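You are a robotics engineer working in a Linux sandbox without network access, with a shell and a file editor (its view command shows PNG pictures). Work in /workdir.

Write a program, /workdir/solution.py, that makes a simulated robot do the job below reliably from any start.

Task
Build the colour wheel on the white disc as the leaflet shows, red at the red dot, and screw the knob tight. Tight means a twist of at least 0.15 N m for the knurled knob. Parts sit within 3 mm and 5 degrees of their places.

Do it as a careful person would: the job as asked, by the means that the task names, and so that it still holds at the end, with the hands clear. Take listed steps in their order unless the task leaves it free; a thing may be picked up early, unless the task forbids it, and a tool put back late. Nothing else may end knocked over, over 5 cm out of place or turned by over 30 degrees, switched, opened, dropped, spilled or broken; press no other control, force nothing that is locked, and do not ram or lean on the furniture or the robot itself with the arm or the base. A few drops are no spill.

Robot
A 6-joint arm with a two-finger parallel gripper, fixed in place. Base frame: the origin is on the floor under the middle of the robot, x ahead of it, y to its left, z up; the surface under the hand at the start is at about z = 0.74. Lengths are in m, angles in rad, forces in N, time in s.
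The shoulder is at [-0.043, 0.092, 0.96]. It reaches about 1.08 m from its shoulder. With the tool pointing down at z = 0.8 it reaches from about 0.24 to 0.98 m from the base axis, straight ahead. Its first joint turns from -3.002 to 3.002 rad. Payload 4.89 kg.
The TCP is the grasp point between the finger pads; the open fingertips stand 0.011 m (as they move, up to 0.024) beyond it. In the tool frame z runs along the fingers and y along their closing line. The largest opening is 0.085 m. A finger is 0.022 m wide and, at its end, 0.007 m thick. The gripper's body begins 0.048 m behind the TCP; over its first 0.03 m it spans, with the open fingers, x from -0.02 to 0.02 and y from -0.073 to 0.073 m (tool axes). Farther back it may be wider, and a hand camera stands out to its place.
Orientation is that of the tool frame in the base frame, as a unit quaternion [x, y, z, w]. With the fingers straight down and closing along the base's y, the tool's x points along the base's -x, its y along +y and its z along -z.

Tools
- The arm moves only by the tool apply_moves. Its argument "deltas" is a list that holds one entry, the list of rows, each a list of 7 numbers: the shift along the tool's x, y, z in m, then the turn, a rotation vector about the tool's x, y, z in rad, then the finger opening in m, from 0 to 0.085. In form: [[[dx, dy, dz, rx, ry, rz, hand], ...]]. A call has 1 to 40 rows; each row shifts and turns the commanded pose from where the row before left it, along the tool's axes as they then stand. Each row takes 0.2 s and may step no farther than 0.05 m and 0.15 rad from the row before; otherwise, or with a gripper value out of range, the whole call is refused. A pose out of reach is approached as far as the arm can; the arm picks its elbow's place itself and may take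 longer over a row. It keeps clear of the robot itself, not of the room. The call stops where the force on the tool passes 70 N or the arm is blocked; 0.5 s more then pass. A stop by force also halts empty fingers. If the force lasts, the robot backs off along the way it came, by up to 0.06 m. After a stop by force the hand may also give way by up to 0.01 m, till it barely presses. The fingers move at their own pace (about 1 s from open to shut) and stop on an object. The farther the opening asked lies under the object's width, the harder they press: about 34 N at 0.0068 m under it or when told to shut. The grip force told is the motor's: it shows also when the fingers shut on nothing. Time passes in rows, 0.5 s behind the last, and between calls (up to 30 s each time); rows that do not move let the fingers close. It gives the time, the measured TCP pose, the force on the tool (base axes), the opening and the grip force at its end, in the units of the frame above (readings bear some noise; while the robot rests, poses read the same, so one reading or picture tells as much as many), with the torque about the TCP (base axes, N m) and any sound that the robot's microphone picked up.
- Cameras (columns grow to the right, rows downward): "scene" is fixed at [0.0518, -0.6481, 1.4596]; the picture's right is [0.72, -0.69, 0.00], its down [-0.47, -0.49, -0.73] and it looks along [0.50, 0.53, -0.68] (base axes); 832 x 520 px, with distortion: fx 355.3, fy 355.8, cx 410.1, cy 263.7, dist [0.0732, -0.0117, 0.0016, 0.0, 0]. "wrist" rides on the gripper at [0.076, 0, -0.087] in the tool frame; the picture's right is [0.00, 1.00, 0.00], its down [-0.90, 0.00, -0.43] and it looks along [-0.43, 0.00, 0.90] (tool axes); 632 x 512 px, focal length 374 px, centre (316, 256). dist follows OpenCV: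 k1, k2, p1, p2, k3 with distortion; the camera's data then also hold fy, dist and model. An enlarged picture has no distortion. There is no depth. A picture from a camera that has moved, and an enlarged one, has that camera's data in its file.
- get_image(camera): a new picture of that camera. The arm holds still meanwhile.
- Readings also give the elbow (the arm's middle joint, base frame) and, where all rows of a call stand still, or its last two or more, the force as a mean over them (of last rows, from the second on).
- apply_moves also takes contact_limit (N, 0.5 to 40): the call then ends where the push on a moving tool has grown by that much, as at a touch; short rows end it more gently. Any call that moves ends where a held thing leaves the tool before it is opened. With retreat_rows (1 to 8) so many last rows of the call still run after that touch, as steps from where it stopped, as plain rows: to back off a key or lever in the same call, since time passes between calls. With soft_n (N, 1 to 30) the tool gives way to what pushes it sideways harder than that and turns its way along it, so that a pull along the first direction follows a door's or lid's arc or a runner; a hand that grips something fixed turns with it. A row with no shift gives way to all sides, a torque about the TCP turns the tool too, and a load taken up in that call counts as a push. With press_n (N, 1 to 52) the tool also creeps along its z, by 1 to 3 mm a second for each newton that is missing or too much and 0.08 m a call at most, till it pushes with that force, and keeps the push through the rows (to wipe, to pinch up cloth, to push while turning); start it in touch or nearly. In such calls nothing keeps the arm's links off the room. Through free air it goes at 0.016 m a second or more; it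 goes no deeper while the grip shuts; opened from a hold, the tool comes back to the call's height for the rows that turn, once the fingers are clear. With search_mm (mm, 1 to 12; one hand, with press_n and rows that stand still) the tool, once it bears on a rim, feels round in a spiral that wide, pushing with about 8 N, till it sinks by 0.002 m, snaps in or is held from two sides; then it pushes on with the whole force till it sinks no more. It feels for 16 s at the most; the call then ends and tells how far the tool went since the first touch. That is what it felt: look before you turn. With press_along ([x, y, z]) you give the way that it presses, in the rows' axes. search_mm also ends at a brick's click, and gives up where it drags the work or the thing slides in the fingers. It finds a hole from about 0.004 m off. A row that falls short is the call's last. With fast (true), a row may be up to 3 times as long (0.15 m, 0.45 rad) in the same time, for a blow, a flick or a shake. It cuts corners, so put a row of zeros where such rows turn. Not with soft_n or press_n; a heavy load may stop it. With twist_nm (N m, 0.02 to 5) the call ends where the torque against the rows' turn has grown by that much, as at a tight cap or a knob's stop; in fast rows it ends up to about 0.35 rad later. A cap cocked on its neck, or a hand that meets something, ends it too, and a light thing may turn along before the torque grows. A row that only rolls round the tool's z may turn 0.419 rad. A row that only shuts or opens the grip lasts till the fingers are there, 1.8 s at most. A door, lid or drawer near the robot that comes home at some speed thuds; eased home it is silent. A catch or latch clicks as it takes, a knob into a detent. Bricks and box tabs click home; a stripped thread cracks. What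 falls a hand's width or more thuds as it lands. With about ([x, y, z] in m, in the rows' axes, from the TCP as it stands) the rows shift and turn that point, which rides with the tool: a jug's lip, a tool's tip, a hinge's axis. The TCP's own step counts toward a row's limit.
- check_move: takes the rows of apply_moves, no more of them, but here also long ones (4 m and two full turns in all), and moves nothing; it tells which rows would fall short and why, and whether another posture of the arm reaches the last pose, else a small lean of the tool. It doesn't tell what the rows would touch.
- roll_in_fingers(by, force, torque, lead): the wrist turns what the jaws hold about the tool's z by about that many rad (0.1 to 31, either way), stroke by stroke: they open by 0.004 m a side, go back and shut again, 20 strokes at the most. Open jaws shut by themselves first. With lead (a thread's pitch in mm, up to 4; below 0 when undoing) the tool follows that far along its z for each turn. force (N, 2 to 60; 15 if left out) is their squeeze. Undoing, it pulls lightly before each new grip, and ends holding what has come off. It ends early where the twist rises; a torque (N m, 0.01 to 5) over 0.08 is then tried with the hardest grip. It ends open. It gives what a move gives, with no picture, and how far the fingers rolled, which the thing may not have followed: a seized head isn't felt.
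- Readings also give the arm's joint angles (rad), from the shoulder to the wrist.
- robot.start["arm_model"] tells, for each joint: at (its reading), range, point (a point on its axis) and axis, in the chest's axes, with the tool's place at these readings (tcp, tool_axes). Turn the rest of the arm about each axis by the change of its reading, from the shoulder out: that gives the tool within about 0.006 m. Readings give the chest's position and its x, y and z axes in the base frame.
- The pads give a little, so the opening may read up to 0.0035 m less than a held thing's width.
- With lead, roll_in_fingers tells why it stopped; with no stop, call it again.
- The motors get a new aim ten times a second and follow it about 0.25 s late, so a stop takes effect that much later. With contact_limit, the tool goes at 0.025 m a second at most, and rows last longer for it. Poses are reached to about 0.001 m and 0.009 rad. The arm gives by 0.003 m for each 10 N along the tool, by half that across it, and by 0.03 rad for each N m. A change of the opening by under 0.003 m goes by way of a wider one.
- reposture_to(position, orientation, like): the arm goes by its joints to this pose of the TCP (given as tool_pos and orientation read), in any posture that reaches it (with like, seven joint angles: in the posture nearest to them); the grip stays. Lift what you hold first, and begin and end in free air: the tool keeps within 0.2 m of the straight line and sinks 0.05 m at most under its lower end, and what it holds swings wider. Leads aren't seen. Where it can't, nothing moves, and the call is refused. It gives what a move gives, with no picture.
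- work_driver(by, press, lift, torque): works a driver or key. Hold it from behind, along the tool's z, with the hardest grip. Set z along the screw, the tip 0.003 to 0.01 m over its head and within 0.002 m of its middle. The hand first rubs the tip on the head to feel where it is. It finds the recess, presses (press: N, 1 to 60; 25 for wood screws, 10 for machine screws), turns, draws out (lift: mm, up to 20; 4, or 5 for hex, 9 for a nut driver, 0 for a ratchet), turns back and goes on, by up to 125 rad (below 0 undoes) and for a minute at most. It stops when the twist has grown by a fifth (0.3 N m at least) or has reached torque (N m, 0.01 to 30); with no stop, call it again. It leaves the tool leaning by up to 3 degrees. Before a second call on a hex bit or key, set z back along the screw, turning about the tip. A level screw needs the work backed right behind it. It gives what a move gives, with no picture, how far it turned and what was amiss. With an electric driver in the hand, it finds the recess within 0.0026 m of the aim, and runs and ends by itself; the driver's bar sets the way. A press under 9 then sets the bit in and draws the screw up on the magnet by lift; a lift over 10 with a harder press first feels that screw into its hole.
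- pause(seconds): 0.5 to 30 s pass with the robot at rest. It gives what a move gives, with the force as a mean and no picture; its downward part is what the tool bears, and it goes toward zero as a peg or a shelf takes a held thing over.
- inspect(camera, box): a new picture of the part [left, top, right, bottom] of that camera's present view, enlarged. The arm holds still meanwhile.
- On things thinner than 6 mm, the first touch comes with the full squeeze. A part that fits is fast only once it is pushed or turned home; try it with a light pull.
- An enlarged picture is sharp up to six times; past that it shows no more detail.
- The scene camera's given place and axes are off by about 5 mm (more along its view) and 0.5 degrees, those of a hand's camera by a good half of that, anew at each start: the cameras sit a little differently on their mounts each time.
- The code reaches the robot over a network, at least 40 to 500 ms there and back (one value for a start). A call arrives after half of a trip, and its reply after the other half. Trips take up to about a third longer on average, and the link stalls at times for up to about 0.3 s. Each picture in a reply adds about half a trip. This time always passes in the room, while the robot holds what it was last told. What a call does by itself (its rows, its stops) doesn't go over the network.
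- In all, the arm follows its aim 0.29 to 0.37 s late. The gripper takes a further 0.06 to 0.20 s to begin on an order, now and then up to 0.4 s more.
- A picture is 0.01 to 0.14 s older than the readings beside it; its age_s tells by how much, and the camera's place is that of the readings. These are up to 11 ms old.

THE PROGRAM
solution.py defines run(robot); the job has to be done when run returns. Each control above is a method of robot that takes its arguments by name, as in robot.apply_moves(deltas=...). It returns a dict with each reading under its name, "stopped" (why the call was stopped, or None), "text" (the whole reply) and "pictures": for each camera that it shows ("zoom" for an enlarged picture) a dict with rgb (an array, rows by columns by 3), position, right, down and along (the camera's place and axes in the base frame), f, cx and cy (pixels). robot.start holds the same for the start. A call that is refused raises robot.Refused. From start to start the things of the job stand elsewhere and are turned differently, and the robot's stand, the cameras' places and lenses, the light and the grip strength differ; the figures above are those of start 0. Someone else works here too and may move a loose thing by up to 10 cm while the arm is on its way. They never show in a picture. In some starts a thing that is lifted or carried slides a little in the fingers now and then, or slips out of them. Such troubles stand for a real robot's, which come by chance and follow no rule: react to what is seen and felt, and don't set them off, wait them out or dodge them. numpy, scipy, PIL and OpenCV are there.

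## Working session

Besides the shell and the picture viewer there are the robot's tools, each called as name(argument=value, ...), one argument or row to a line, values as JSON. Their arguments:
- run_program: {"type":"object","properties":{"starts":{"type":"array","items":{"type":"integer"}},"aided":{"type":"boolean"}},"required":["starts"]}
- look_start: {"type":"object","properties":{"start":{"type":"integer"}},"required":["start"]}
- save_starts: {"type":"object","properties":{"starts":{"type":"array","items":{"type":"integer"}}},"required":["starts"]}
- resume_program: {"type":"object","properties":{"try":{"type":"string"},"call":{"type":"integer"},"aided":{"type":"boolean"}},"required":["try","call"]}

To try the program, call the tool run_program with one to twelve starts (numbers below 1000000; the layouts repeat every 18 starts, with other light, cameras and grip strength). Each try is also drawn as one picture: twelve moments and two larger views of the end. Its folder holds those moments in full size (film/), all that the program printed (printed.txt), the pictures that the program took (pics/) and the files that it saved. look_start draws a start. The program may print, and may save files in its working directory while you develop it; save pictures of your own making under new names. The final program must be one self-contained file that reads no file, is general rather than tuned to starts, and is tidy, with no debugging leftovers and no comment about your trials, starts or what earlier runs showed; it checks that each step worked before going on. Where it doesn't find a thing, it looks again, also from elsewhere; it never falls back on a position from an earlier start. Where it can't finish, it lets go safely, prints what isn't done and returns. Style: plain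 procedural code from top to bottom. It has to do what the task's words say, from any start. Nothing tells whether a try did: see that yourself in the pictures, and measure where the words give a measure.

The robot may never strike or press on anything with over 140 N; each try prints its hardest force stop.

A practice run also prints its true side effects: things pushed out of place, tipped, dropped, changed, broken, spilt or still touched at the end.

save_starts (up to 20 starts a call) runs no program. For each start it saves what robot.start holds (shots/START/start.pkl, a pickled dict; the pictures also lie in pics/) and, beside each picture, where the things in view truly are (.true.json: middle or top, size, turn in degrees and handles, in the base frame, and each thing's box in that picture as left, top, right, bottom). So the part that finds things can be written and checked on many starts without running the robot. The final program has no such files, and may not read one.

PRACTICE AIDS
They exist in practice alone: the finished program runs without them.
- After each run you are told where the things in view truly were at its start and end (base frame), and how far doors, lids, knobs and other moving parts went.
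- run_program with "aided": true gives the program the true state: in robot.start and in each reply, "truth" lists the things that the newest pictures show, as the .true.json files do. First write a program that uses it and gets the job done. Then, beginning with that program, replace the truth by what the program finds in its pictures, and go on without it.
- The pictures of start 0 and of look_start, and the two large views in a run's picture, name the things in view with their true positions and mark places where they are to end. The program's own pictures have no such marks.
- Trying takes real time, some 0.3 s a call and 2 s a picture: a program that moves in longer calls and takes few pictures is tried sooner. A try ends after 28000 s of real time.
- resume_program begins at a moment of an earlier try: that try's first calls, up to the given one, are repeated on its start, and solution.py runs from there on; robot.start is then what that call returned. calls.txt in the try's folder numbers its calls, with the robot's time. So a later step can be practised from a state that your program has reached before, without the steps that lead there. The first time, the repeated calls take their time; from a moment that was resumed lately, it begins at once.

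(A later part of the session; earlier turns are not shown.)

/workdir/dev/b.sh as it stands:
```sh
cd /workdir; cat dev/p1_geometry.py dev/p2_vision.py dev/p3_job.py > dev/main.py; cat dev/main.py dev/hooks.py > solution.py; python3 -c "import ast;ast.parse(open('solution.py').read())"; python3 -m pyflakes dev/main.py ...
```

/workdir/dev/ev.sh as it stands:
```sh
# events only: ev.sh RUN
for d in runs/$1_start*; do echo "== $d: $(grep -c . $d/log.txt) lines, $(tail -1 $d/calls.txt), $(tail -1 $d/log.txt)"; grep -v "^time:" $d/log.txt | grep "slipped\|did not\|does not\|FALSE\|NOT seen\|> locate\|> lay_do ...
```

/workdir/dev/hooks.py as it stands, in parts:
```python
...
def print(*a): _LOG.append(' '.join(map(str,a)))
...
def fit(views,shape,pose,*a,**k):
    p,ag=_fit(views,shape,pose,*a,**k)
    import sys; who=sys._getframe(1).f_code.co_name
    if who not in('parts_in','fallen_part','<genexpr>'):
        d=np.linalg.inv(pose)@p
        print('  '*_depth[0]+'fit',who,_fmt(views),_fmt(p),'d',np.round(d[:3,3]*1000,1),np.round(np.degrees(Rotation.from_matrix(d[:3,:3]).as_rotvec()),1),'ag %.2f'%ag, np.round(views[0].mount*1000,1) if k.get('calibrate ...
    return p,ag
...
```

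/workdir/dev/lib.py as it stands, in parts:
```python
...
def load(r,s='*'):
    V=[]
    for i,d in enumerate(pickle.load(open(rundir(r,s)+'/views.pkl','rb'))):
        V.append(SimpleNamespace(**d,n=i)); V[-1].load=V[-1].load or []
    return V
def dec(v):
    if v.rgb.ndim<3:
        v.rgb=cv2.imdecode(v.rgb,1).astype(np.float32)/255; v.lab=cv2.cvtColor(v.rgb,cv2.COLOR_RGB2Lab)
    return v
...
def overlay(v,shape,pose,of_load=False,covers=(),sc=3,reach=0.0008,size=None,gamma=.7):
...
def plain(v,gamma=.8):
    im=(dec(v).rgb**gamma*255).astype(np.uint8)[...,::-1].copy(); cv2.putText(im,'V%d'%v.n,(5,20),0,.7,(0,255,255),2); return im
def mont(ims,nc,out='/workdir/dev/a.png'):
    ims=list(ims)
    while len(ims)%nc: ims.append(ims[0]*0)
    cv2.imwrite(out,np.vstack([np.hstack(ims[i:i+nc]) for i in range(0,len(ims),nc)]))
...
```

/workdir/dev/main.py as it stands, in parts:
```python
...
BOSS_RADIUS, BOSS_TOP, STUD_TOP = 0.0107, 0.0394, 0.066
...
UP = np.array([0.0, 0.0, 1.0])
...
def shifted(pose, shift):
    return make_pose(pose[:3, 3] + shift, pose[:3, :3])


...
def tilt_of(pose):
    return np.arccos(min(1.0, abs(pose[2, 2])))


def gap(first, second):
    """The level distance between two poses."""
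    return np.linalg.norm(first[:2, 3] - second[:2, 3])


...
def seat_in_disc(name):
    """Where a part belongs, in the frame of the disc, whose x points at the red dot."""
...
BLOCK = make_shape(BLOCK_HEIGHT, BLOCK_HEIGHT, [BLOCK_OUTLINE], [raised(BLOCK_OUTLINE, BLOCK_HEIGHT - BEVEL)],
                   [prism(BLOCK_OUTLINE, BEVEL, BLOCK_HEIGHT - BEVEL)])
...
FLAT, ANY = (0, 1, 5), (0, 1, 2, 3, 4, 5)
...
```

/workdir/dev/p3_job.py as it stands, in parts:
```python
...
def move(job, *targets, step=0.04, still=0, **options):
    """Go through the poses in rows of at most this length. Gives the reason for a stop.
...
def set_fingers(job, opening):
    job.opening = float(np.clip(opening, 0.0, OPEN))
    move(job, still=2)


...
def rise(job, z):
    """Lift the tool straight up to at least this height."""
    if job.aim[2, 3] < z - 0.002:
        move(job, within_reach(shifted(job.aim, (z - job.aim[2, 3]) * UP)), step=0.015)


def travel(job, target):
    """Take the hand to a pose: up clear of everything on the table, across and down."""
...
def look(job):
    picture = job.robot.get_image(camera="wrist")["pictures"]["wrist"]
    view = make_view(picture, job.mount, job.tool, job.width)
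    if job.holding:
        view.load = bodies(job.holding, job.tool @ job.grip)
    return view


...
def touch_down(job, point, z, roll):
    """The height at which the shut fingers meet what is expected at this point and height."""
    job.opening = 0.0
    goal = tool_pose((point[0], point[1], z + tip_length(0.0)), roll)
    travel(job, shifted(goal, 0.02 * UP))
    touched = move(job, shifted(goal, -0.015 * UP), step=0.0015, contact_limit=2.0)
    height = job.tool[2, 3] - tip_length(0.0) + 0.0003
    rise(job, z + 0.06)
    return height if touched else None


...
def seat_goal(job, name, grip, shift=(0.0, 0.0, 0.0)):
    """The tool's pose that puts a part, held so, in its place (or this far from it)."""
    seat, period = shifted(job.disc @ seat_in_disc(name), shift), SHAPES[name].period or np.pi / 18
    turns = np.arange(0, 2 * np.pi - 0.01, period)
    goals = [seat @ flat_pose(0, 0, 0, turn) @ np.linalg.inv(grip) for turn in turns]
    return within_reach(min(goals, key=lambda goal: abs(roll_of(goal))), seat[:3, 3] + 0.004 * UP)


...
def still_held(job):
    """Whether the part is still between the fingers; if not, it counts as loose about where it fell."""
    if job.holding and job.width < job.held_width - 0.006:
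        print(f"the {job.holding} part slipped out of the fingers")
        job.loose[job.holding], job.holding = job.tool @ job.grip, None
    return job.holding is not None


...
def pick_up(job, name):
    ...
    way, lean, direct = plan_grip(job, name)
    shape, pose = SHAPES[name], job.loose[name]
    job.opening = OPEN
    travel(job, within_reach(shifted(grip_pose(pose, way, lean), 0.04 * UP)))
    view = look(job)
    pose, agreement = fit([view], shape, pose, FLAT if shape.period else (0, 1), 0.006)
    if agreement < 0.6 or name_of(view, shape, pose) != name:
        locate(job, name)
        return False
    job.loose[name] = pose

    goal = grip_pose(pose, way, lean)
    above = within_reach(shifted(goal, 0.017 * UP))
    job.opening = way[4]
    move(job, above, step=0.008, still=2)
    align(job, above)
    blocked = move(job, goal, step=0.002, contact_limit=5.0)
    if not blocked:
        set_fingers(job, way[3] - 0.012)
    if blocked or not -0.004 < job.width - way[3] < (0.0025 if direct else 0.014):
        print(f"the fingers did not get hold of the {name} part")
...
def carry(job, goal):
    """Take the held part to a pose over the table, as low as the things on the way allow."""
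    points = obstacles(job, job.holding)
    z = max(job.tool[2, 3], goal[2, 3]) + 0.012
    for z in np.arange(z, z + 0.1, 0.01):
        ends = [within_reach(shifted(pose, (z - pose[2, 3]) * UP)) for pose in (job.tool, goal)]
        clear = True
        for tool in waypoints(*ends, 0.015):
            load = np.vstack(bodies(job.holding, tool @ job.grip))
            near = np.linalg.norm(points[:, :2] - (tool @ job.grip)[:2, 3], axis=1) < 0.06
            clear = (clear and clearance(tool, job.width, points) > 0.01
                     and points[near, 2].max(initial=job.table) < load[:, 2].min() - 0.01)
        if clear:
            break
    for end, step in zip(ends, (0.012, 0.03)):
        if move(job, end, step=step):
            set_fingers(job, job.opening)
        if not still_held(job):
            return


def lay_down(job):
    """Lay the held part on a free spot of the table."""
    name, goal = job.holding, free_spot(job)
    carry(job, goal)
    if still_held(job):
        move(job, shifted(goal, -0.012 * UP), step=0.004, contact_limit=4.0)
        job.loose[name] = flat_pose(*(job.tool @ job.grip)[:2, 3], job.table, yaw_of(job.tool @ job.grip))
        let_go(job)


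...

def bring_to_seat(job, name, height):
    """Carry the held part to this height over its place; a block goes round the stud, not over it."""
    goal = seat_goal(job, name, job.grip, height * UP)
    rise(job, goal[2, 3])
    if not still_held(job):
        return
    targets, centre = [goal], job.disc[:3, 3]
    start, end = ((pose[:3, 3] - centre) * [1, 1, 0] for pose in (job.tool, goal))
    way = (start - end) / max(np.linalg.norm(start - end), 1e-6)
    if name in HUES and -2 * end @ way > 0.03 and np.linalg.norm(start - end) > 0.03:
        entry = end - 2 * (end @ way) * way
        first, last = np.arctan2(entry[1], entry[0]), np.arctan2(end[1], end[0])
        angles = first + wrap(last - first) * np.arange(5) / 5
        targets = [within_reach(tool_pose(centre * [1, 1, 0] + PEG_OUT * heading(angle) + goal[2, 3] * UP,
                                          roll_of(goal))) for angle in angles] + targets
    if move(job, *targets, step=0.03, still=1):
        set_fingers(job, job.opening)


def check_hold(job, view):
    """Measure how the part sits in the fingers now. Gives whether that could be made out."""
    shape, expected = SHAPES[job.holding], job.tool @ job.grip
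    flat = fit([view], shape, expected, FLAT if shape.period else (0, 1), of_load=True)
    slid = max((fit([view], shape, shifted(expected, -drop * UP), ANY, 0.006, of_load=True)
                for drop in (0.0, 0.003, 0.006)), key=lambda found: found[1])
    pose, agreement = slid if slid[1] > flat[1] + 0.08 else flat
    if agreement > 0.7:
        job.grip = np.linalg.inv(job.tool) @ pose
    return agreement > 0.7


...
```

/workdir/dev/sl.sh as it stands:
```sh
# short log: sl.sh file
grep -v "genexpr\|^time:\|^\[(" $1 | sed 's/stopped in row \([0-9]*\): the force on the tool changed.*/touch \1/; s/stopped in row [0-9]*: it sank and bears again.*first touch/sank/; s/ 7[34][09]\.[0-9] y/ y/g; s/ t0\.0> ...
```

```bash
cd /workdir && python3 - <<'EOF'
s=open('dev/p3_job.py').read()
a=s.index('def bring_to_seat(job'); b=s.index('def check_hold(job')
s=s[:a]+'''def bring_to_seat(job, name, height):
    """Carry the held part, high enough to pass over the stud, to this height over its place."""
    goal = seat_goal(job, name, job.grip, height * UP)
    high = seat_goal(job, name, job.grip, (STUD_TOP + 0.012 - seat_in_disc(name)[2, 3]) * UP)
    if gap(job.tool, goal) < 0.01:
        high = goal
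    rise(job, high[2, 3])
    if still_held(job):
        move(job, high, step=0.03)
    if still_held(job):
        move(job, goal, step=0.004, still=1, contact_limit=5.0)


'''+s[b:]
s=s.replace('''    if job.holding and job.width < job.held_width - 0.006:
''','''    if job.holding and (job.width < job.held_width - 0.006 or "left the tool" in (job.reply["stopped"] or "")):
''')
s=s.replace('''        if move(job, end, step=step):
            set_fingers(job, job.opening)
        if not still_held(job):
            return
''','''        if still_held(job):
            move(job, end, step=step)
''')
s=s.replace('''    travel(job, shifted(goal, 0.02 * UP))
    touched = move(job, shifted(goal, -0.015 * UP), step=0.0015, contact_limit=2.0)
''','''    travel(job, shifted(goal, (job.table + STUD_TOP + 0.02 - z) * UP))
    touched = move(job, shifted(goal, -0.015 * UP), step=0.002, contact_limit=2.0)
''')
s=s.replace('''            return False
        view = look(job)
        if not check_hold(job, view):
            return False
''','''            return False
        view = look(job)
        if not check_hold(job, view):
            return False
''')
open('dev/p3_job.py','w').write(s)
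EOF
sh dev/b.sh
```

```text
(no output)
```

run_program(
  starts=[9,10,11,12,13,14,15,16,17],
  aided=true,
)

```text
start 9: the program ran to its end; ended at 802 s after 310 calls; force stops 0; side effects: none; picture: runs/018_start9/film.png
truly, at the start (base frame, m): wheel disc middle [0.301, 0.788, 0.773], turned -3.0 degrees; red colour block middle [0.619, 0.684, 0.748], turned 38.0 degrees; orange colour block middle [0.066, 0.78, 0.748], turned 44.0 degrees; yellow colour block middle [0.673, 0.813, 0.748], turned 5.0 degrees; green colour block middle [0.207, 0.565, 0.748], turned -59.0 degrees; teal colour block middle [0.483, 0.546, 0.748], turned 63.0 degrees; blue colour block middle [0.049, 0.907, 0.748], turned 97.0 degrees; purple colour block middle [0.12, 0.663, 0.748], turned -13.0 degrees; pink colour block middle [0.549, 0.826, 0.748], turned 167.0 degrees; three-armed pointer middle [0.335, 0.545, 0.747], turned -142.0 degrees; knurled knob middle [0.504, 0.725, 0.748], turned 9.0 degrees
truly, at the end (base frame, m): wheel disc middle [0.3, 0.787, 0.773], turned -3.0 degrees; red colour block middle [0.297, 0.721, 0.77], turned 178.0 degrees; orange colour block middle [0.252, 0.743, 0.77], turned 132.0 degrees; yellow colour block middle [0.235, 0.79, 0.77], turned 87.0 degrees; green colour block middle [0.256, 0.836, 0.77], turned 42.0 degrees; teal colour block middle [0.304, 0.853, 0.77], turned -3.0 degrees; blue colour block middle [0.349, 0.831, 0.77], turned -49.0 degrees; purple colour block middle [0.366, 0.784, 0.77], turned -93.0 degrees; pink colour block middle [0.344, 0.738, 0.77], turned -138.0 degrees; three-armed pointer middle [0.29, 0.794, 0.786], turned -123.0 degrees; knurled knob middle [0.3, 0.787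, 0.801], turned -7.0 degrees; leaflet middle [0.348, 1.03, 0.873], turned 1.0 degrees
['the wheel is built and the knob is tight']

start 10: the program ran to its end; ended at 712 s after 285 calls; force stops 0; side effects: none; picture: runs/018_start10/film.png
truly, at the start (base frame, m): wheel disc middle [0.781, 0.477, 0.773], turned -45.0 degrees; red colour block middle [0.847, 0.143, 0.748], turned 25.0 degrees; orange colour block middle [0.555, 0.222, 0.748], turned 150.0 degrees; yellow colour block middle [1.011, 0.26, 0.748], turned -133.0 degrees; green colour block middle [0.523, 0.398, 0.748], turned -24.0 degrees; teal colour block middle [0.721, 0.142, 0.748], turned 138.0 degrees; blue colour block middle [0.619, 0.699, 0.748], turned -61.0 degrees; purple colour block middle [0.505, 0.529, 0.748], turned -166.0 degrees; pink colour block middle [0.972, 0.395, 0.748], turned -1.0 degrees; three-armed pointer middle [0.655, 0.334, 0.747], turned -156.0 degrees; knurled knob middle [0.827, 0.254, 0.748], turned 149.0 degrees
truly, at the end (base frame, m): wheel disc middle [0.781, 0.477, 0.773], turned -45.0 degrees; red colour block middle [0.735, 0.43, 0.77], turned 135.0 degrees; orange colour block middle [0.715, 0.477, 0.77], turned 90.0 degrees; yellow colour block middle [0.734, 0.523, 0.77], turned 45.0 degrees; green colour block middle [0.781, 0.543, 0.77], turned 0.0 degrees; teal colour block middle [0.827, 0.524, 0.77], turned -45.0 degrees; blue colour block middle [0.847, 0.477, 0.77], turned -90.0 degrees; purple colour block middle [0.828, 0.43, 0.77], turned -135.0 degrees; pink colour block middle [0.782, 0.411, 0.77], turned -180.0 degrees; three-armed pointer middle [0.777, 0.489, 0.786], turned -165.0 degrees; knurled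 knob middle [0.781, 0.477, 0.801], turned 154.0 degrees; leaflet middle [0.961, 0.635, 0.873], turned -45.0 degrees
['the wheel is built and the knob is tight']

start 11: the program ran to its end; ended at 621 s after 269 calls; force stops 0; side effects: none; picture: runs/018_start11/film.png
truly, at the start (base frame, m): wheel disc middle [0.691, -0.183, 0.773], turned -91.0 degrees; red colour block middle [0.597, -0.364, 0.748], turned -97.0 degrees; orange colour block middle [0.767, -0.001, 0.748], turned -127.0 degrees; yellow colour block middle [0.592, -0.515, 0.748], turned -32.0 degrees; green colour block middle [0.488, 0.028, 0.748], turned -123.0 degrees; teal colour block middle [0.416, -0.166, 0.748], turned 83.0 degrees; blue colour block middle [0.727, 0.125, 0.748], turned -29.0 degrees; purple colour block middle [0.606, -0.001, 0.748], turned -73.0 degrees; pink colour block middle [0.69, -0.413, 0.748], turned -78.0 degrees; three-armed pointer middle [0.505, -0.205, 0.747], turned 90.0 degrees; knurled knob middle [0.468, -0.358, 0.748], turned -176.0 degrees
truly, at the end (base frame, m): wheel disc middle [0.691, -0.183, 0.773], turned -91.0 degrees; red colour block middle [0.625, -0.182, 0.77], turned 90.0 degrees; orange colour block middle [0.645, -0.136, 0.77], turned 45.0 degrees; yellow colour block middle [0.692, -0.117, 0.77], turned 0.0 degrees; green colour block middle [0.738, -0.136, 0.77], turned -45.0 degrees; teal colour block middle [0.757, -0.183, 0.77], turned -91.0 degrees; blue colour block middle [0.738, -0.23, 0.77], turned -135.0 degrees; purple colour block middle [0.695, -0.261, 0.776], turned -178.0 degrees; pink colour block middle [0.69, -0.413, 0.748], turned -78.0 degrees; three-armed pointer middle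 [0.505, -0.205, 0.747], turned 90.0 degrees; knurled knob middle [0.468, -0.358, 0.748], turned -176.0 degrees; leaflet middle [0.929, -0.18, 0.873], turned -90.0 degrees; thumb nut middle [0.655, -0.595, 0.748], turned -90.0 degrees; pressure block middle [0.585, -0.595, 0.747], turned -86.0 degrees; brass spacer middle [0.52, -0.595, 0.746], turned -95.0 degrees; thumb nut middle [0.655, -0.655, 0.748], turned -90.0 degrees
['stopped: the purple part could not be put in its place; not done: purple, pink, pointer, knob']

start 12: the program ran to its end; ended at 47 s after 28 calls; force stops 0; side effects: none; picture: runs/018_start12/film.png
truly, at the start (base frame, m): wheel disc middle [0.347, 0.719, 0.773], turned 4.0 degrees; red colour block middle [0.522, 0.543, 0.748], turned 72.0 degrees; orange colour block middle [0.151, 0.667, 0.748], turned -15.0 degrees; yellow colour block middle [0.638, 0.852, 0.748], turned 40.0 degrees; green colour block middle [0.127, 0.475, 0.748], turned 32.0 degrees; teal colour block middle [0.388, 0.465, 0.748], turned 81.0 degrees; blue colour block middle [0.062, 0.878, 0.748], turned -80.0 degrees; purple colour block middle [0.017, 0.616, 0.748], turned 92.0 degrees; pink colour block middle [0.568, 0.756, 0.748], turned 171.0 degrees; three-armed pointer middle [0.266, 0.495, 0.747], turned -80.0 degrees; knurled knob middle [0.589, 0.554, 0.748], turned -5.0 degrees
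truly, at the end (base frame, m): wheel disc middle [0.347, 0.719, 0.773], turned 4.0 degrees; red colour block middle [0.522, 0.543, 0.748], turned 72.0 degrees; orange colour block middle [0.151, 0.667, 0.748], turned -15.0 degrees; yellow colour block middle [0.638, 0.852, 0.748], turned 40.0 degrees; green colour block middle [0.127, 0.475, 0.748], turned 32.0 degrees; teal colour block middle [0.388, 0.465, 0.748], turned 81.0 degrees; blue colour block middle [0.062, 0.878, 0.748], turned -80.0 degrees; purple colour block middle [0.017, 0.616, 0.748], turned 92.0 degrees; pink colour block middle [0.568, 0.756, 0.748], turned 171.0 degrees; three-armed pointer middle [0.266, 0.495, 0.747], turned -80.0 degrees; knurled knob middle [0.589, 0.554, 0.748], turned -5.0 degrees; thumb nut middle [0.745, 0.705, 0.748], turned 0.0 degrees; pressure block middle [0.745, 0.635, 0.747], turned 4.0 degrees; brass spacer middle [0.745, 0.57, 0.746], turned -5.0 degrees; thumb nut middle [0.805, 0.705, 0.748], turned 0.0 degrees; pressure block middle [0.805, 0.635, 0.747], turned -4.0 degrees
['stopped: the leaflet was not found; not done: red, orange, yellow, green, teal, blue, purple, pink, pointer, knob']

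start 13: the program ran to its end; ended at 685 s after 259 calls; force stops 0; side effects: none; picture: runs/018_start13/film.png
truly, at the start (base frame, m): wheel disc middle [0.66, -0.13, 0.773], turned -90.0 degrees; red colour block middle [0.506, -0.418, 0.748], turned -27.0 degrees; orange colour block middle [0.674, 0.051, 0.748], turned -82.0 degrees; yellow colour block middle [0.79, -0.443, 0.748], turned -180.0 degrees; green colour block middle [0.553, 0.072, 0.748], turned 59.0 degrees; teal colour block middle [0.389, -0.281, 0.748], turned -132.0 degrees; blue colour block middle [0.767, 0.064, 0.748], turned -146.0 degrees; purple colour block middle [0.449, 0.03, 0.748], turned 173.0 degrees; pink colour block middle [0.567, -0.31, 0.748], turned 68.0 degrees; three-armed pointer middle [0.382, -0.146, 0.747], turned -41.0 degrees; knurled knob middle [0.659, -0.383, 0.748], turned -42.0 degrees; pressure block middle [0.585, -0.545, 0.747], turned -86.0 degrees; brass spacer middle [0.52, -0.545, 0.746], turned -95.0 degrees; thumb nut middle [0.655, -0.545, 0.748], turned -90.0 degrees; leaflet middle [0.929, -0.13, 0.873], turned -90.0 degrees; pressure block middle [0.585, -0.605, 0.747], turned -94.0 degrees
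truly, at the end (base frame, m): wheel disc middle [0.659, -0.13, 0.773], turned -90.0 degrees; red colour block middle [0.594, -0.13, 0.77], turned 90.0 degrees; orange colour block middle [0.613, -0.083, 0.77], turned 45.0 degrees; yellow colour block middle [0.659, -0.064, 0.77], turned 0.0 degrees; green colour block middle [0.706, -0.083, 0.77], turned -45.0 degrees; teal colour block middle [0.725, -0.13, 0.77], turned -90.0 degrees; blue colour block middle [0.706, -0.176, 0.77], turned -135.0 degrees; purple colour block middle [0.659, -0.196, 0.77], turned 180.0 degrees; pink colour block middle [0.613, -0.176, 0.77], turned 135.0 degrees; three-armed pointer middle [0.646, -0.129, 0.786], turned -90.0 degrees; knurled knob middle [0.659, -0.13, 0.801], turned -54.0 degrees; leaflet middle [0.929, -0.13, 0.873], turned -90.0 degrees
['the wheel is built and the knob is tight']

start 14: the program ran to its end; ended at 835 s after 350 calls; force stops 0; side effects: none; picture: runs/018_start14/film.png
truly, at the start (base frame, m): wheel disc middle [0.657, -0.196, 0.773], turned -88.0 degrees; red colour block middle [0.585, -0.371, 0.748], turned -87.0 degrees; orange colour block middle [0.692, 0.025, 0.748], turned 95.0 degrees; yellow colour block middle [0.767, -0.378, 0.748], turned -97.0 degrees; green colour block middle [0.446, 0.033, 0.748], turned -100.0 degrees; teal colour block middle [0.456, -0.344, 0.748], turned -32.0 degrees; blue colour block middle [0.552, -0.006, 0.748], turned 68.0 degrees; purple colour block middle [0.418, -0.129, 0.748], turned 123.0 degrees; pink colour block middle [0.679, -0.405, 0.748], turned 71.0 degrees; three-armed pointer middle [0.455, -0.24, 0.747], turned 11.0 degrees; knurled knob middle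 [0.597, -0.465, 0.748], turned 62.0 degrees; brass spacer middle [0.52, -0.595, 0.746], turned -95.0 degrees
truly, at the end (base frame, m): wheel disc middle [0.657, -0.195, 0.773], turned -88.0 degrees; red colour block middle [0.591, -0.197, 0.77], turned 92.0 degrees; orange colour block middle [0.609, -0.15, 0.77], turned 46.0 degrees; yellow colour block middle [0.655, -0.13, 0.77], turned 2.0 degrees; green colour block middle [0.702, -0.147, 0.77], turned -43.0 degrees; teal colour block middle [0.723, -0.193, 0.77], turned -88.0 degrees; blue colour block middle [0.705, -0.241, 0.77], turned -134.0 degrees; purple colour block middle [0.659, -0.261, 0.77], turned -178.0 degrees; pink colour block middle [0.612, -0.243, 0.77], turned 137.0 degrees; three-armed pointer middle [0.664, -0.206, 0.786], turned 31.0 degrees; knurled knob middle [0.657, -0.195, 0.801], turned 69.0 degrees; leaflet middle [0.929, -0.18, 0.873], turned -90.0 degrees; thumb nut middle [0.655, -0.595, 0.748], turned -90.0 degrees; pressure block middle [0.585, -0.595, 0.747], turned -86.0 degrees
['the wheel is built and the knob is tight']

start 15: the program ran to its end; ended at 675 s after 268 calls; force stops 0; side effects: none; picture: runs/018_start15/film.png
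truly, at the start (base frame, m): wheel disc middle [0.678, 0.441, 0.773], turned -45.0 degrees; red colour block middle [0.804, 0.281, 0.748], turned 19.0 degrees; orange colour block middle [0.559, 0.58, 0.748], turned 59.0 degrees; yellow colour block middle [1.038, 0.358, 0.748], turned 50.0 degrees; green colour block middle [0.406, 0.374, 0.748], turned 3.0 degrees; teal colour block middle [0.865, 0.19, 0.748], turned -10.0 degrees; blue colour block middle [0.505, 0.697, 0.748], turned 119.0 degrees; purple colour block middle [0.444, 0.513, 0.748], turned -36.0 degrees; pink colour block middle [0.892, 0.353, 0.748], turned 89.0 degrees; three-armed pointer middle [0.509, 0.283, 0.747], turned 172.0 degrees; knurled knob middle [0.603, 0.225, 0.748], turned -173.0 degrees
truly, at the end (base frame, m): wheel disc middle [0.678, 0.442, 0.773], turned -46.0 degrees; red colour block middle [0.631, 0.396, 0.77], turned 134.0 degrees; orange colour block middle [0.612, 0.442, 0.77], turned 89.0 degrees; yellow colour block middle [0.632, 0.489, 0.77], turned 44.0 degrees; green colour block middle [0.678, 0.508, 0.77], turned -1.0 degrees; teal colour block middle [0.725, 0.488, 0.77], turned -45.0 degrees; blue colour block middle [0.744, 0.441, 0.77], turned -91.0 degrees; purple colour block middle [0.724, 0.395, 0.77], turned -136.0 degrees; pink colour block middle [0.677, 0.376, 0.77], turned 179.0 degrees; three-armed pointer middle [0.674, 0.455, 0.786], turned -166.0 degrees; knurled knob middle [0.678, 0.442, 0.801], turned -170.0 degrees; leaflet middle [0.883, 0.615, 0.873], turned -47.0 degrees
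['the wheel is built and the knob is tight']

start 16: the program ran to its end; ended at 688 s after 273 calls; force stops 0; side effects: none; picture: runs/018_start16/film.png
truly, at the start (base frame, m): wheel disc middle [0.743, 0.299, 0.773], turned -39.0 degrees; red colour block middle [0.891, 0.117, 0.748], turned -47.0 degrees; orange colour block middle [0.572, 0.145, 0.748], turned 37.0 degrees; yellow colour block middle [1.007, 0.151, 0.748], turned -48.0 degrees; green colour block middle [0.386, 0.335, 0.748], turned -128.0 degrees; teal colour block middle [0.687, -0.047, 0.748], turned 87.0 degrees; blue colour block middle [0.587, 0.625, 0.748], turned 165.0 degrees; purple colour block middle [0.46, 0.431, 0.748], turned 132.0 degrees; pink colour block middle [0.84, 0.008, 0.748], turned 70.0 degrees; three-armed pointer middle [0.531, 0.238, 0.747], turned 130.0 degrees; knurled knob middle [0.656, 0.109, 0.748], turned -5.0 degrees
truly, at the end (base frame, m): wheel disc middle [0.742, 0.299, 0.773], turned -40.0 degrees; red colour block middle [0.699, 0.249, 0.77], turned 140.0 degrees; orange colour block middle [0.676, 0.294, 0.77], turned 95.0 degrees; yellow colour block middle [0.692, 0.342, 0.77], turned 50.0 degrees; green colour block middle [0.737, 0.365, 0.77], turned 5.0 degrees; teal colour block middle [0.785, 0.35, 0.77], turned -40.0 degrees; blue colour block middle [0.808, 0.305, 0.77], turned -85.0 degrees; purple colour block middle [0.792, 0.257, 0.77], turned -130.0 degrees; pink colour block middle [0.747, 0.233, 0.77], turned -175.0 degrees; three-armed pointer middle [0.755, 0.297, 0.786], turned 79.0 degrees; knurled knob middle [0.742, 0.299, 0.801], turned -22.0 degrees; leaflet middle [0.89, 0.494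, 0.873], turned -45.0 degrees; thumb nut middle [0.99, 0.007, 0.748], turned -45.0 degrees; pressure block middle [0.94, -0.042, 0.747], turned -41.0 degrees
['the wheel is built and the knob is tight']

start 17: the program ran to its end; ended at 685 s after 259 calls; force stops 0; side effects: none; picture: runs/018_start17/film.png
truly, at the start (base frame, m): wheel disc middle [0.678, 0.368, 0.773], turned -40.0 degrees; red colour block middle [0.569, 0.076, 0.748], turned 73.0 degrees; orange colour block middle [0.552, 0.509, 0.748], turned -41.0 degrees; yellow colour block middle [0.873, 0.281, 0.748], turned -49.0 degrees; green colour block middle [0.355, 0.377, 0.748], turned -91.0 degrees; teal colour block middle [0.811, 0.016, 0.748], turned 65.0 degrees; blue colour block middle [0.5, 0.611, 0.748], turned -46.0 degrees; purple colour block middle [0.449, 0.446, 0.748], turned -31.0 degrees; pink colour block middle [0.803, 0.218, 0.748], turned 118.0 degrees; three-armed pointer middle [0.487, 0.247, 0.747], turned -56.0 degrees; knurled knob middle [0.686, 0.143, 0.748], turned 72.0 degrees; brass spacer middle [0.859, -0.053, 0.746], turned -50.0 degrees
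truly, at the end (base frame, m): wheel disc middle [0.631, 0.343, 0.773], turned -43.0 degrees; red colour block middle [0.586, 0.295, 0.77], turned 137.0 degrees; orange colour block middle [0.565, 0.34, 0.77], turned 92.0 degrees; yellow colour block middle [0.583, 0.388, 0.77], turned 47.0 degrees; green colour block middle [0.628, 0.409, 0.77], turned 2.0 degrees; teal colour block middle [0.676, 0.391, 0.77], turned -42.0 degrees; blue colour block middle [0.696, 0.345, 0.77], turned -88.0 degrees; purple colour block middle [0.679, 0.298, 0.77], turned -133.0 degrees; pink colour block middle [0.633, 0.277, 0.77], turned -178.0 degrees; three-armed pointer middle [0.621, 0.333, 0.786], turned -43.0 degrees; knurled knob middle [0.631, 0.343, 0.801], turned 66.0 degrees; leaflet middle [0.854, 0.53, 0.873], turned -45.0 degrees
['the wheel is built and the knob is tight']
```

```bash
cd /workdir; sh dev/ev.sh 018 60; sh dev/sl.sh runs/018_start11/log.txt 150 | awk '/fit_part \(purple/,0' | head -48
```

```text
== runs/018_start10: 178 lines, 285 711.8 s apply_moves, cpu 39 pictures 47
> locate (red) t=70;> lay_down () t=170;> locate (yellow) t=176;> press () t=344;> lay_down () t=409;> locate (pink) t=416;> press () t=454;the wheel is built and the knob is tight;
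== runs/018_start11: 195 lines, 269 620.4 s apply_moves, cpu 92 pictures 67
> locate (orange) t=121;> press () t=166;! t=390 <689.7 -247.4 840.9 y-179.5 t0.4> F [-0.1, -0.5, 0.0;the purple part slipped out of the fingers;hover FALSE None <0.0 0.0 23.8 y-0.0 t0.4>;> locate (purple) t=390;fallen_part (purple) = <695.3 -262.3 762.5 y178.6 t8.4>;> locate (purple) t=410;fallen_part (purple) = <695.2 -261.7 763.2 y178.9 t7.6>;> locate (purple) t=430;fallen_part (purple) = <696.1 -262.2 763.8 y-177.1 t7.0>;> locate (purple) t=450;fallen_part (purple) = <695.3 -261.9 763.1 y178.8 t7.7>;> locate (purple) t=469;fallen_part (purple) = <695.2 -261.6 763.7 y178.7 t7.8>;> locate (purple) t=489;fallen_part (purple) = <695.2 -261.7 763.7 y178.7 t7.9>;> locate (purple) t=508;fallen_part (purple) = <695.3 -261.8 763.3 y178.5 t7.6>;> locate (purple) t=527;fallen_part (purple) = <695.2 -261.8 763.6 y178.7 t7.7>;> locate (purple) t=546;fallen_part (purple) = <696.0 -262.0 764.1 y-177.3 t6.5>;> locate (purple) t=566;fallen_part (purple) = <695.0 -261.3 764.3 y178.6 t8.2>;> locate (purple) t=586;fallen_part (purple) = <695.5 -261.8 762.9 y178.8 t7.1>;> locate (purple) t=605;fallen_part (purple) = <695.4 -261.9 762.9 y178.7 t7.9>;stopped: the purple part could not be put in its place; not ;
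== runs/018_start12: 11 lines, 28 47.0 s apply_moves, cpu 3 pictures 11
stopped: the leaflet was not found; not done: red, orange, y;
== runs/018_start13: 155 lines, 259 684.5 s apply_moves, cpu 30 pictures 42
> press () t=98;> press () t=115;the wheel is built and the knob is tight;
== runs/018_start14: 223 lines, 350 835.0 s apply_moves, cpu 42 pictures 59
> locate (red) t=65;the fingers did not get hold of the red part;> locate (red) t=83;the fingers did not get hold of the red part;> locate (red) t=107;the fingers did not get hold of the red part;> locate (red) t=131;the fingers did not get hold of the red part;> locate (red) t=155;the fingers did not get hold of the red part;> locate (red) t=177;the fingers did not get hold of the red part;> locate (red) t=195;the fingers did not get hold of the red part;> locate (red) t=217;> lay_down () t=238;> locate (red) t=246;the wheel is built and the knob is tight;
== runs/018_start15: 167 lines, 268 674.9 s apply_moves, cpu 38 pictures 45
> press () t=96;> lay_down () t=164;> locate (yellow) t=173;> locate (teal) t=259;the wheel is built and the knob is tight;
== runs/018_start16: 164 lines, 273 688.1 s apply_moves, cpu 37 pictures 44
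> press () t=100;> lay_down () t=174;> locate (yellow) t=179;NOT seen_in_place purple;the wheel is built and the knob is tight;
== runs/018_start17: 158 lines, 259 685.3 s apply_moves, cpu 35 pictures 46
> find_disc () t=31;the wheel is built and the knob is tight;
== runs/018_start9: 178 lines, 310 802.2 s apply_moves, cpu 35 pictures 47
> lay_down () t=185;> locate (yellow) t=192;the fingers did not get hold of the pink part;> locate (pink) t=451;> lay_down () t=477;> locate (pink) t=485;> press () t=532;the wheel is built and the knob is tight;
> fit_part (purple) t=362
  > pick_up (purple) t=362
    plan_grip (purple) = ((0, (0, 0), 3.1416, 0.0520, 0.0630, 0.0040, True), -0.0000, True)
    fit pick_up (V31) <606.2 -0.7 y-72.6> d [-1.4 -0.4  0. ] [ 0.   0.  -0.1] ag 1.00 
  pick_up (purple) = True
  > put_in (purple) t=383
    ! t=390 <689.7 -247.4 840.9 y-179.5 t0.4> F [-0.1, -0.5, 0.0] w 0.0403 stopped in row 16: the held thing left the tool; the commanded pose is now 
the purple part slipped out of the fingers
    hover FALSE None <0.0 0.0 23.8 y-0.0 t0.4>
  put_in (purple) = False
  > locate (purple) t=390
    parts_in (0.2800) = {pink:<690.4 -413.6 y-78.1>}
    parts_in (0.2800) = {pointer:<491.7 -205.4 y0.5>, pink:<690.1 -414.0 y-78.0>}
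    fallen_part (purple) = <695.3 -262.3 762.5 y178.6 t8.4>
  > pick_up (purple) t=398
    plan_grip (purple) = ((0.1500, (0.0030, 0), 3.1416, 0.0520, 0.0630, 0.0040, True), 0.0000, False)
    fit pick_up (V34) <695.2 -262.7 762.5 y179.7 t8.4> d [0.1 0.4 0. ] [-0.  0.  1.] ag 0.44 
    > locate (purple) t=410
      parts_in (0.2800) = {pink:<690.3 -413.3 y-78.0>}
      parts_in (0.2800) = {pointer:<491.7 -205.4 y0.5>, pink:<690.2 -413.9 y-78.1>}
      fallen_part (purple) = <695.2 -261.7 763.2 y178.9 t7.6>
  pick_up (purple) = False
  > pick_up (purple) t=418
    plan_grip (purple) = ((0.1500, (0.0030, 0), 3.1416, 0.0520, 0.0630, 0.0040, True), 0.0000, False)
    fit pick_up (V37) <695.9 -261.9 763.1 y179.7 t7.6> d [-0.7  0.2  0. ] [-0.  -0.   0.8] ag 0.49 
    > locate (purple) t=430
      parts_in (0.2800) = {pink:<690.6 -413.8 y-78.0>}
      parts_in (0.2800) = {pointer:<491.8 -205.4 y0.4>, pink:<690.1 -413.8 y-78.1>}
      fallen_part (purple) = <696.1 -262.2 763.8 y-177.1 t7.0>
  pick_up (purple) = False
  > pick_up (purple) t=439
    plan_grip (purple) = ((0, (0, 0), 3.1416, 0.0520, 0.0630, 0.0040, True), 0.0000, False)
    fit pick_up (V40) <697.1 -262.5 763.9 y-177.3 t7.0> d [-0.9  0.4  0. ] [ 0.   0.  -0.3] ag 0.48 
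    > locate (purple) t=450
      parts_in (0.2800) = {pink:<690.4 -413.8 y-77.9>}
      parts_in (0.2800) = {pointer:<491.9 -205.6 y0.5>, pink:<690.3 -414.0 y-78.1>}
      fallen_part (purple) = <695.3 -261.9 763.1 y178.8 t7.7>
  pick_up (purple) = False
  > pick_up (purple) t=459
    plan_grip (purple) = ((0.1500, (0.0030, 0), 3.1416, 0.0520, 0.0630, 0.0040, True), 0.0000, False)
    fit pick_up (V43) <696.2 -261.8 763.0 y179.7 t7.7> d [-0.9 -0.2  0. ] [0.  0.  0.9] ag 0.47 
    > locate (purple) t=469
      parts_in (0.2800) = {pink:<690.5 -413.5 y-78.0>}
      parts_in (0.2800) = {pointer:<491.6 -205.4 y0.5>, pink:<690.1 -413.9 y-78.1>}
      fallen_part (purple) = <695.2 -261.6 763.7 y178.7 t7.8>
  pick_up (purple) = False
  > pick_up (purple) t=478
    plan_grip (purple) = ((0.1500, (0.0030, 0), 3.1416, 0.0520, 0.0630, 0.0040, True), 0.0000, False)
```

```bash
cd /workdir && python3 - <<'EOF'
exec(open('/workdir/dev/lib.py').read())
V=load(18,11)
for i in (32,33,34): dec(V[i])
print([t for t in V[34].truth or [] if 'purple' in t['name']], [t for t in V[33].truth or [] if 'purple' in t['name']])
P=V[34].loose['purple']
P2,ag=fit([V[34]],BLOCK,P,ANY,.006); print(ag,P2[:3,3],np.degrees(tilt_of(P2)))
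P3,ag=fit(V[32:35],BLOCK,P,ANY,.006); print(ag,P3[:3,3],np.degrees(tilt_of(P3)))
W=load(18,12)
mont([cv2.resize(overlay(V[32],BLOCK,P,sc=3,size=(632,512)),(632,512)),overlay(V[33],BLOCK,P,sc=3,size=(632,512)),overlay(V[34],BLOCK,P2,sc=2,size=(632,512))]+[plain(W[i]) for i in (5,6,9)],3)
EOF
```

```text
[{'name': 'purple colour block', 'centre': [0.695, -0.261, 0.776], 'size': [0.074, 0.052, 0.016], 'yaw': -178.0, 'tilt': 14, 'foot_top_z': [0.762, 0.79]}] [{'name': 'purple colour block', 'centre': [0.695, -0.261, 0.776], 'size': [0.074, 0.052, 0.016], 'yaw': -178.0, 'tilt': 14, 'foot_top_z': [0.762, 0.79]}]
0.9736842105263158 [ 0.69550473 -0.25943508  0.76743097] 13.402392315254279
0.9350877192982456 [ 0.69507066 -0.25930759  0.76828628] 16.137829042811557
```

View /workdir/dev/a.png

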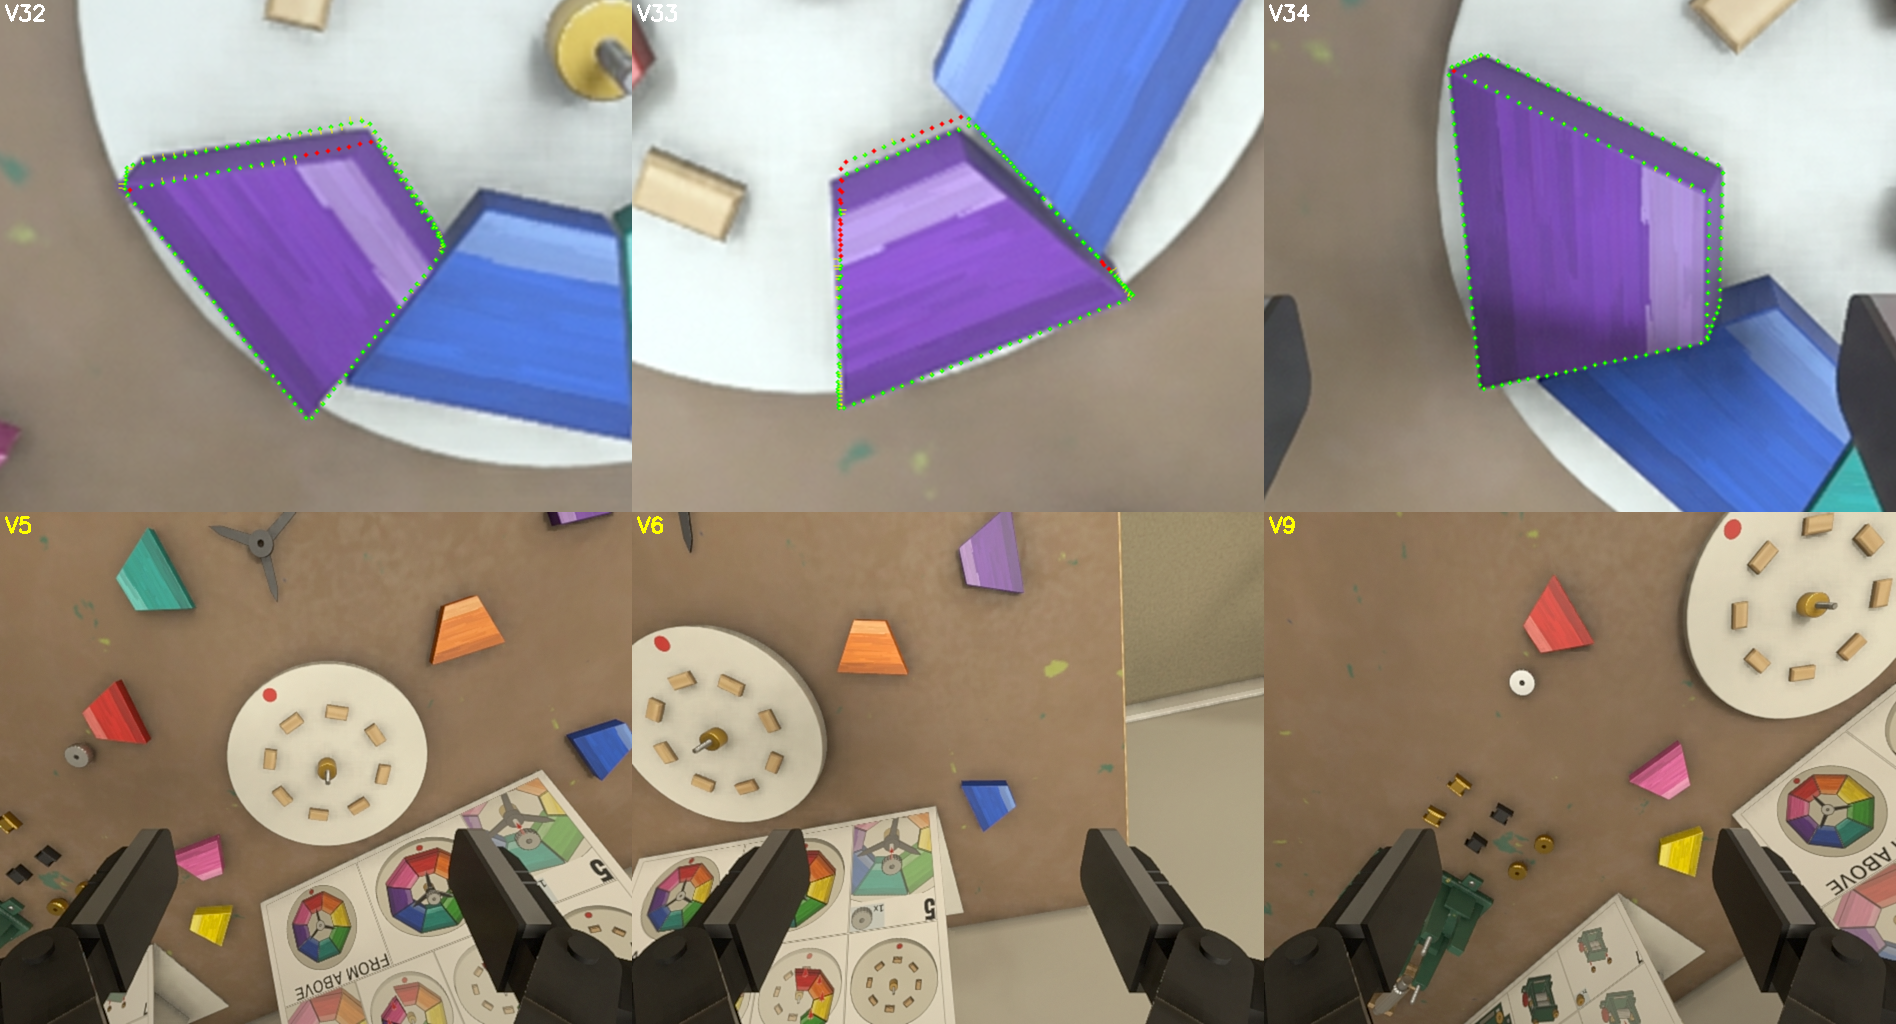

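```bash
cd /workdir && sh dev/sl.sh runs/018_start14/log.txt 130 | awk '/fit_part \(red/,/put_in \(red/' | grep -v "parts_in\|> pick\|> locate\|False$" | head -36;  sh dev/sl.sh runs/018_start9/log.txt 130 | awk '/fit_part \(pink/,/put_in \(pink/' | head -6; sh dev/sl.sh runs/018_start16/log.txt 130 | grep -B3 -A3 "NOT seen"; python3 - <<'EOF'
exec(open('/workdir/dev/lib.py').read())
V=load(18,14); W=load(18,9)
k=[v.n for v in W if 'pink' in v.loose and gap(v.tool,v.loose['pink'])<.04 and not v.holding][0]
X=load(18,16); m=[v.n for v in X if 'purple' in v.fitted][0]
mont([plain(V[i]) for i in (12,13,15,17)]+[plain(W[k]),plain(X[m])],3)
EOF
```

```text
> fit_part (red) t=47
    plan_grip (red) = ((0, (0, 0), 0, 0.0520, 0.0630, 0.0040, True), 0.0000, True)
    fit pick_up (V11) <590.2 -366.9 y-87.4> d [-4.5  4.4  0. ] [ 0.   0.  -0.2] ag 0.13 
    plan_grip (red) = ((1.5000, (0.0054, 0.0130), 1.1781, 0.0680, 0.0850, 0.0020, False), 0.0000, False)
    fit pick_up (V13) <537.8 -341.2 y-87.8> d [ 0.1 -0.   0. ] [0. 0. 0.] ag 0.97 
    ! t=82 <549.8 -346.2 766.7 y159.9 t0.3> F [-0.3, -0.7, 1.4] w 0.0852 touch 8
the fingers did not get hold of the red part
    plan_grip (red) = ((1.5000, (-0.0054, 0.0130), 1.9635, 0.0680, 0.0850, 0.0020, False), 0.0000, False)
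    fit pick_up (V15) <537.8 -340.5 y-88.0> d [-0.3 -0.2  0. ] [ 0.  0. -0.] ag 1.00 
    ! t=106 <552.1 -335.2 765.1 y-155.6 t0.2> F [0.5, -0.1, 1.5] w 0.0852 touch 9
the fingers did not get hold of the red part
    plan_grip (red) = ((1.5000, (-0.0054, 0.0130), -1.1781, 0.0680, 0.0850, 0.0020, False), -0.0000, False)
    fit pick_up (V17) <537.0 -340.7 y-87.5> d [-0.2 -1.   0. ] [ 0.   0.  -0.1] ag 0.99 
    ! t=130 <549.7 -335.1 766.0 y25.0 t0.3> F [-0.2, -0.7, 2.5] w 0.0856 touch 9
the fingers did not get hold of the red part
    plan_grip (red) = ((1.5000, (0.0054, 0.0130), 4.3197, 0.0680, 0.0850, 0.0020, False), -0.0000, False)
    fit pick_up (V19) <537.3 -340.3 y-87.2> d [-0.6 -0.7  0. ] [ 0.  0. -0.] ag 1.00 
    ! t=154 <550.2 -344.7 766.0 y-19.6 t0.5> F [-0.3, 0.3, 1.8] w 0.0852 touch 8
the fingers did not get hold of the red part
    plan_grip (red) = ((2.0585, (0.0054, 0.0130), 1.0385, 0.0680, 0.0850, 0.0020, False), 0.0000, False)
    fit pick_up (V21) <537.9 -341.2 y-87.2> d [0.  0.1 0. ] [ 0.   0.  -0.1] ag 0.96 
    ! t=176 <551.7 -346.0 766.1 y152.3 t0.3> F [-1.1, 0.6, -0.2] w 0.0852 touch 8
the fingers did not get hold of the red part
    plan_grip (red) = ((2.0585, (0.0054, 0.0130), 1.3177, 0.0680, 0.0850, 0.0020, False), 0.0000, False)
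    fit pick_up (V23) <537.7 -340.9 y-87.2> d [ 0.1 -0.4  0. ] [ 0.   0.  -0.1] ag 0.93 
    ! t=194 <550.8 -346.1 765.9 y168.3 t0.5> F [-0.9, 0.2, 0.5] w 0.0852 touch 8
the fingers did not get hold of the red part
    plan_grip (red) = ((2.0585, (-0.0054, 0.0130), 1.8239, 0.0680, 0.0850, 0.0020, False), 0.0000, False)
    fit pick_up (V25) <538.0 -340.6 y-87.4> d [-0.4  0.   0. ] [ 0.   0.  -0.1] ag 0.88 
    ! t=216 <551.1 -334.8 765.8 y-162.8 t0.4> F [-0.5, 1.5, 2.2] w 0.0858 touch 8
the fingers did not get hold of the red part
    plan_grip (red) = ((2.0585, (-0.0054, 0.0130), 2.1031, 0.0680, 0.0850, 0.0020, False), 0.0000, False)
    fit pick_up (V27) <538.2 -340.9 y-87.4> d [-0.4 -0.1  0. ] [ 0.   0.  -0.1] ag 0.99 
  > lay_down () t=238
    free_spot () = <591.1 -368.9 759.2 y173.5 t0.2>
    ! t=245 <591.1 -369.3 759.2 y173.5 t0.2> F [-0.3, -0.7, 1.1] w 0.0696 touch 11
> fit_part (pink) t=433
  > pick_up (pink) t=433
    plan_grip (pink) = ((1.5000, (0.0054, 0.0130), 4.3197, 0.0680, 0.0850, 0.0020, False), 0.1047, False)
    fit pick_up (V34) <548.6 826.6 y166.7> d [0.  0.1 0. ] [0. 0. 0.] ag 0.99 
    ! t=450 <539.8 815.0 766.0 y-125.8 t5.8> F [-0.7, 0.3, 2.6] w 0.0852 touch 9
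the fingers did not get hold of the pink part
fit seen_in_place (V42) <783.9 351.0 761.8 y-40.2> d [-1.3  0.3  0. ] [0.  0.  0.1] ag 0.67 
fit seen_in_place (V42) <808.2 305.2 761.8 y-85.6> d [-0.1  0.5  0. ] [ 0.   0.  -0.3] ag 0.90 
fit seen_in_place (V42) <791.7 255.5 761.8 y-130.2> d [1.6 0.4 0. ] [0.  0.  0.1] ag 0.53 
NOT seen_in_place purple
fit seen_in_place (V42) <747.8 233.4 761.8 y-175.0> d [-0.3  0.4  0. ] [0.  0.  0.2] ag 1.00 
fit seen_in_place (V42) <742.1 300.0 779.2 y-130.6> d [-0.4 -0.2  0. ] [ 0.   0.  -0.3] ag 0.67 
fit fit_disc (V43) <742.0 299.2 y-130.2> d [0.3 0.2 0. ] [0.  0.  0.1] ag 0.86 
```

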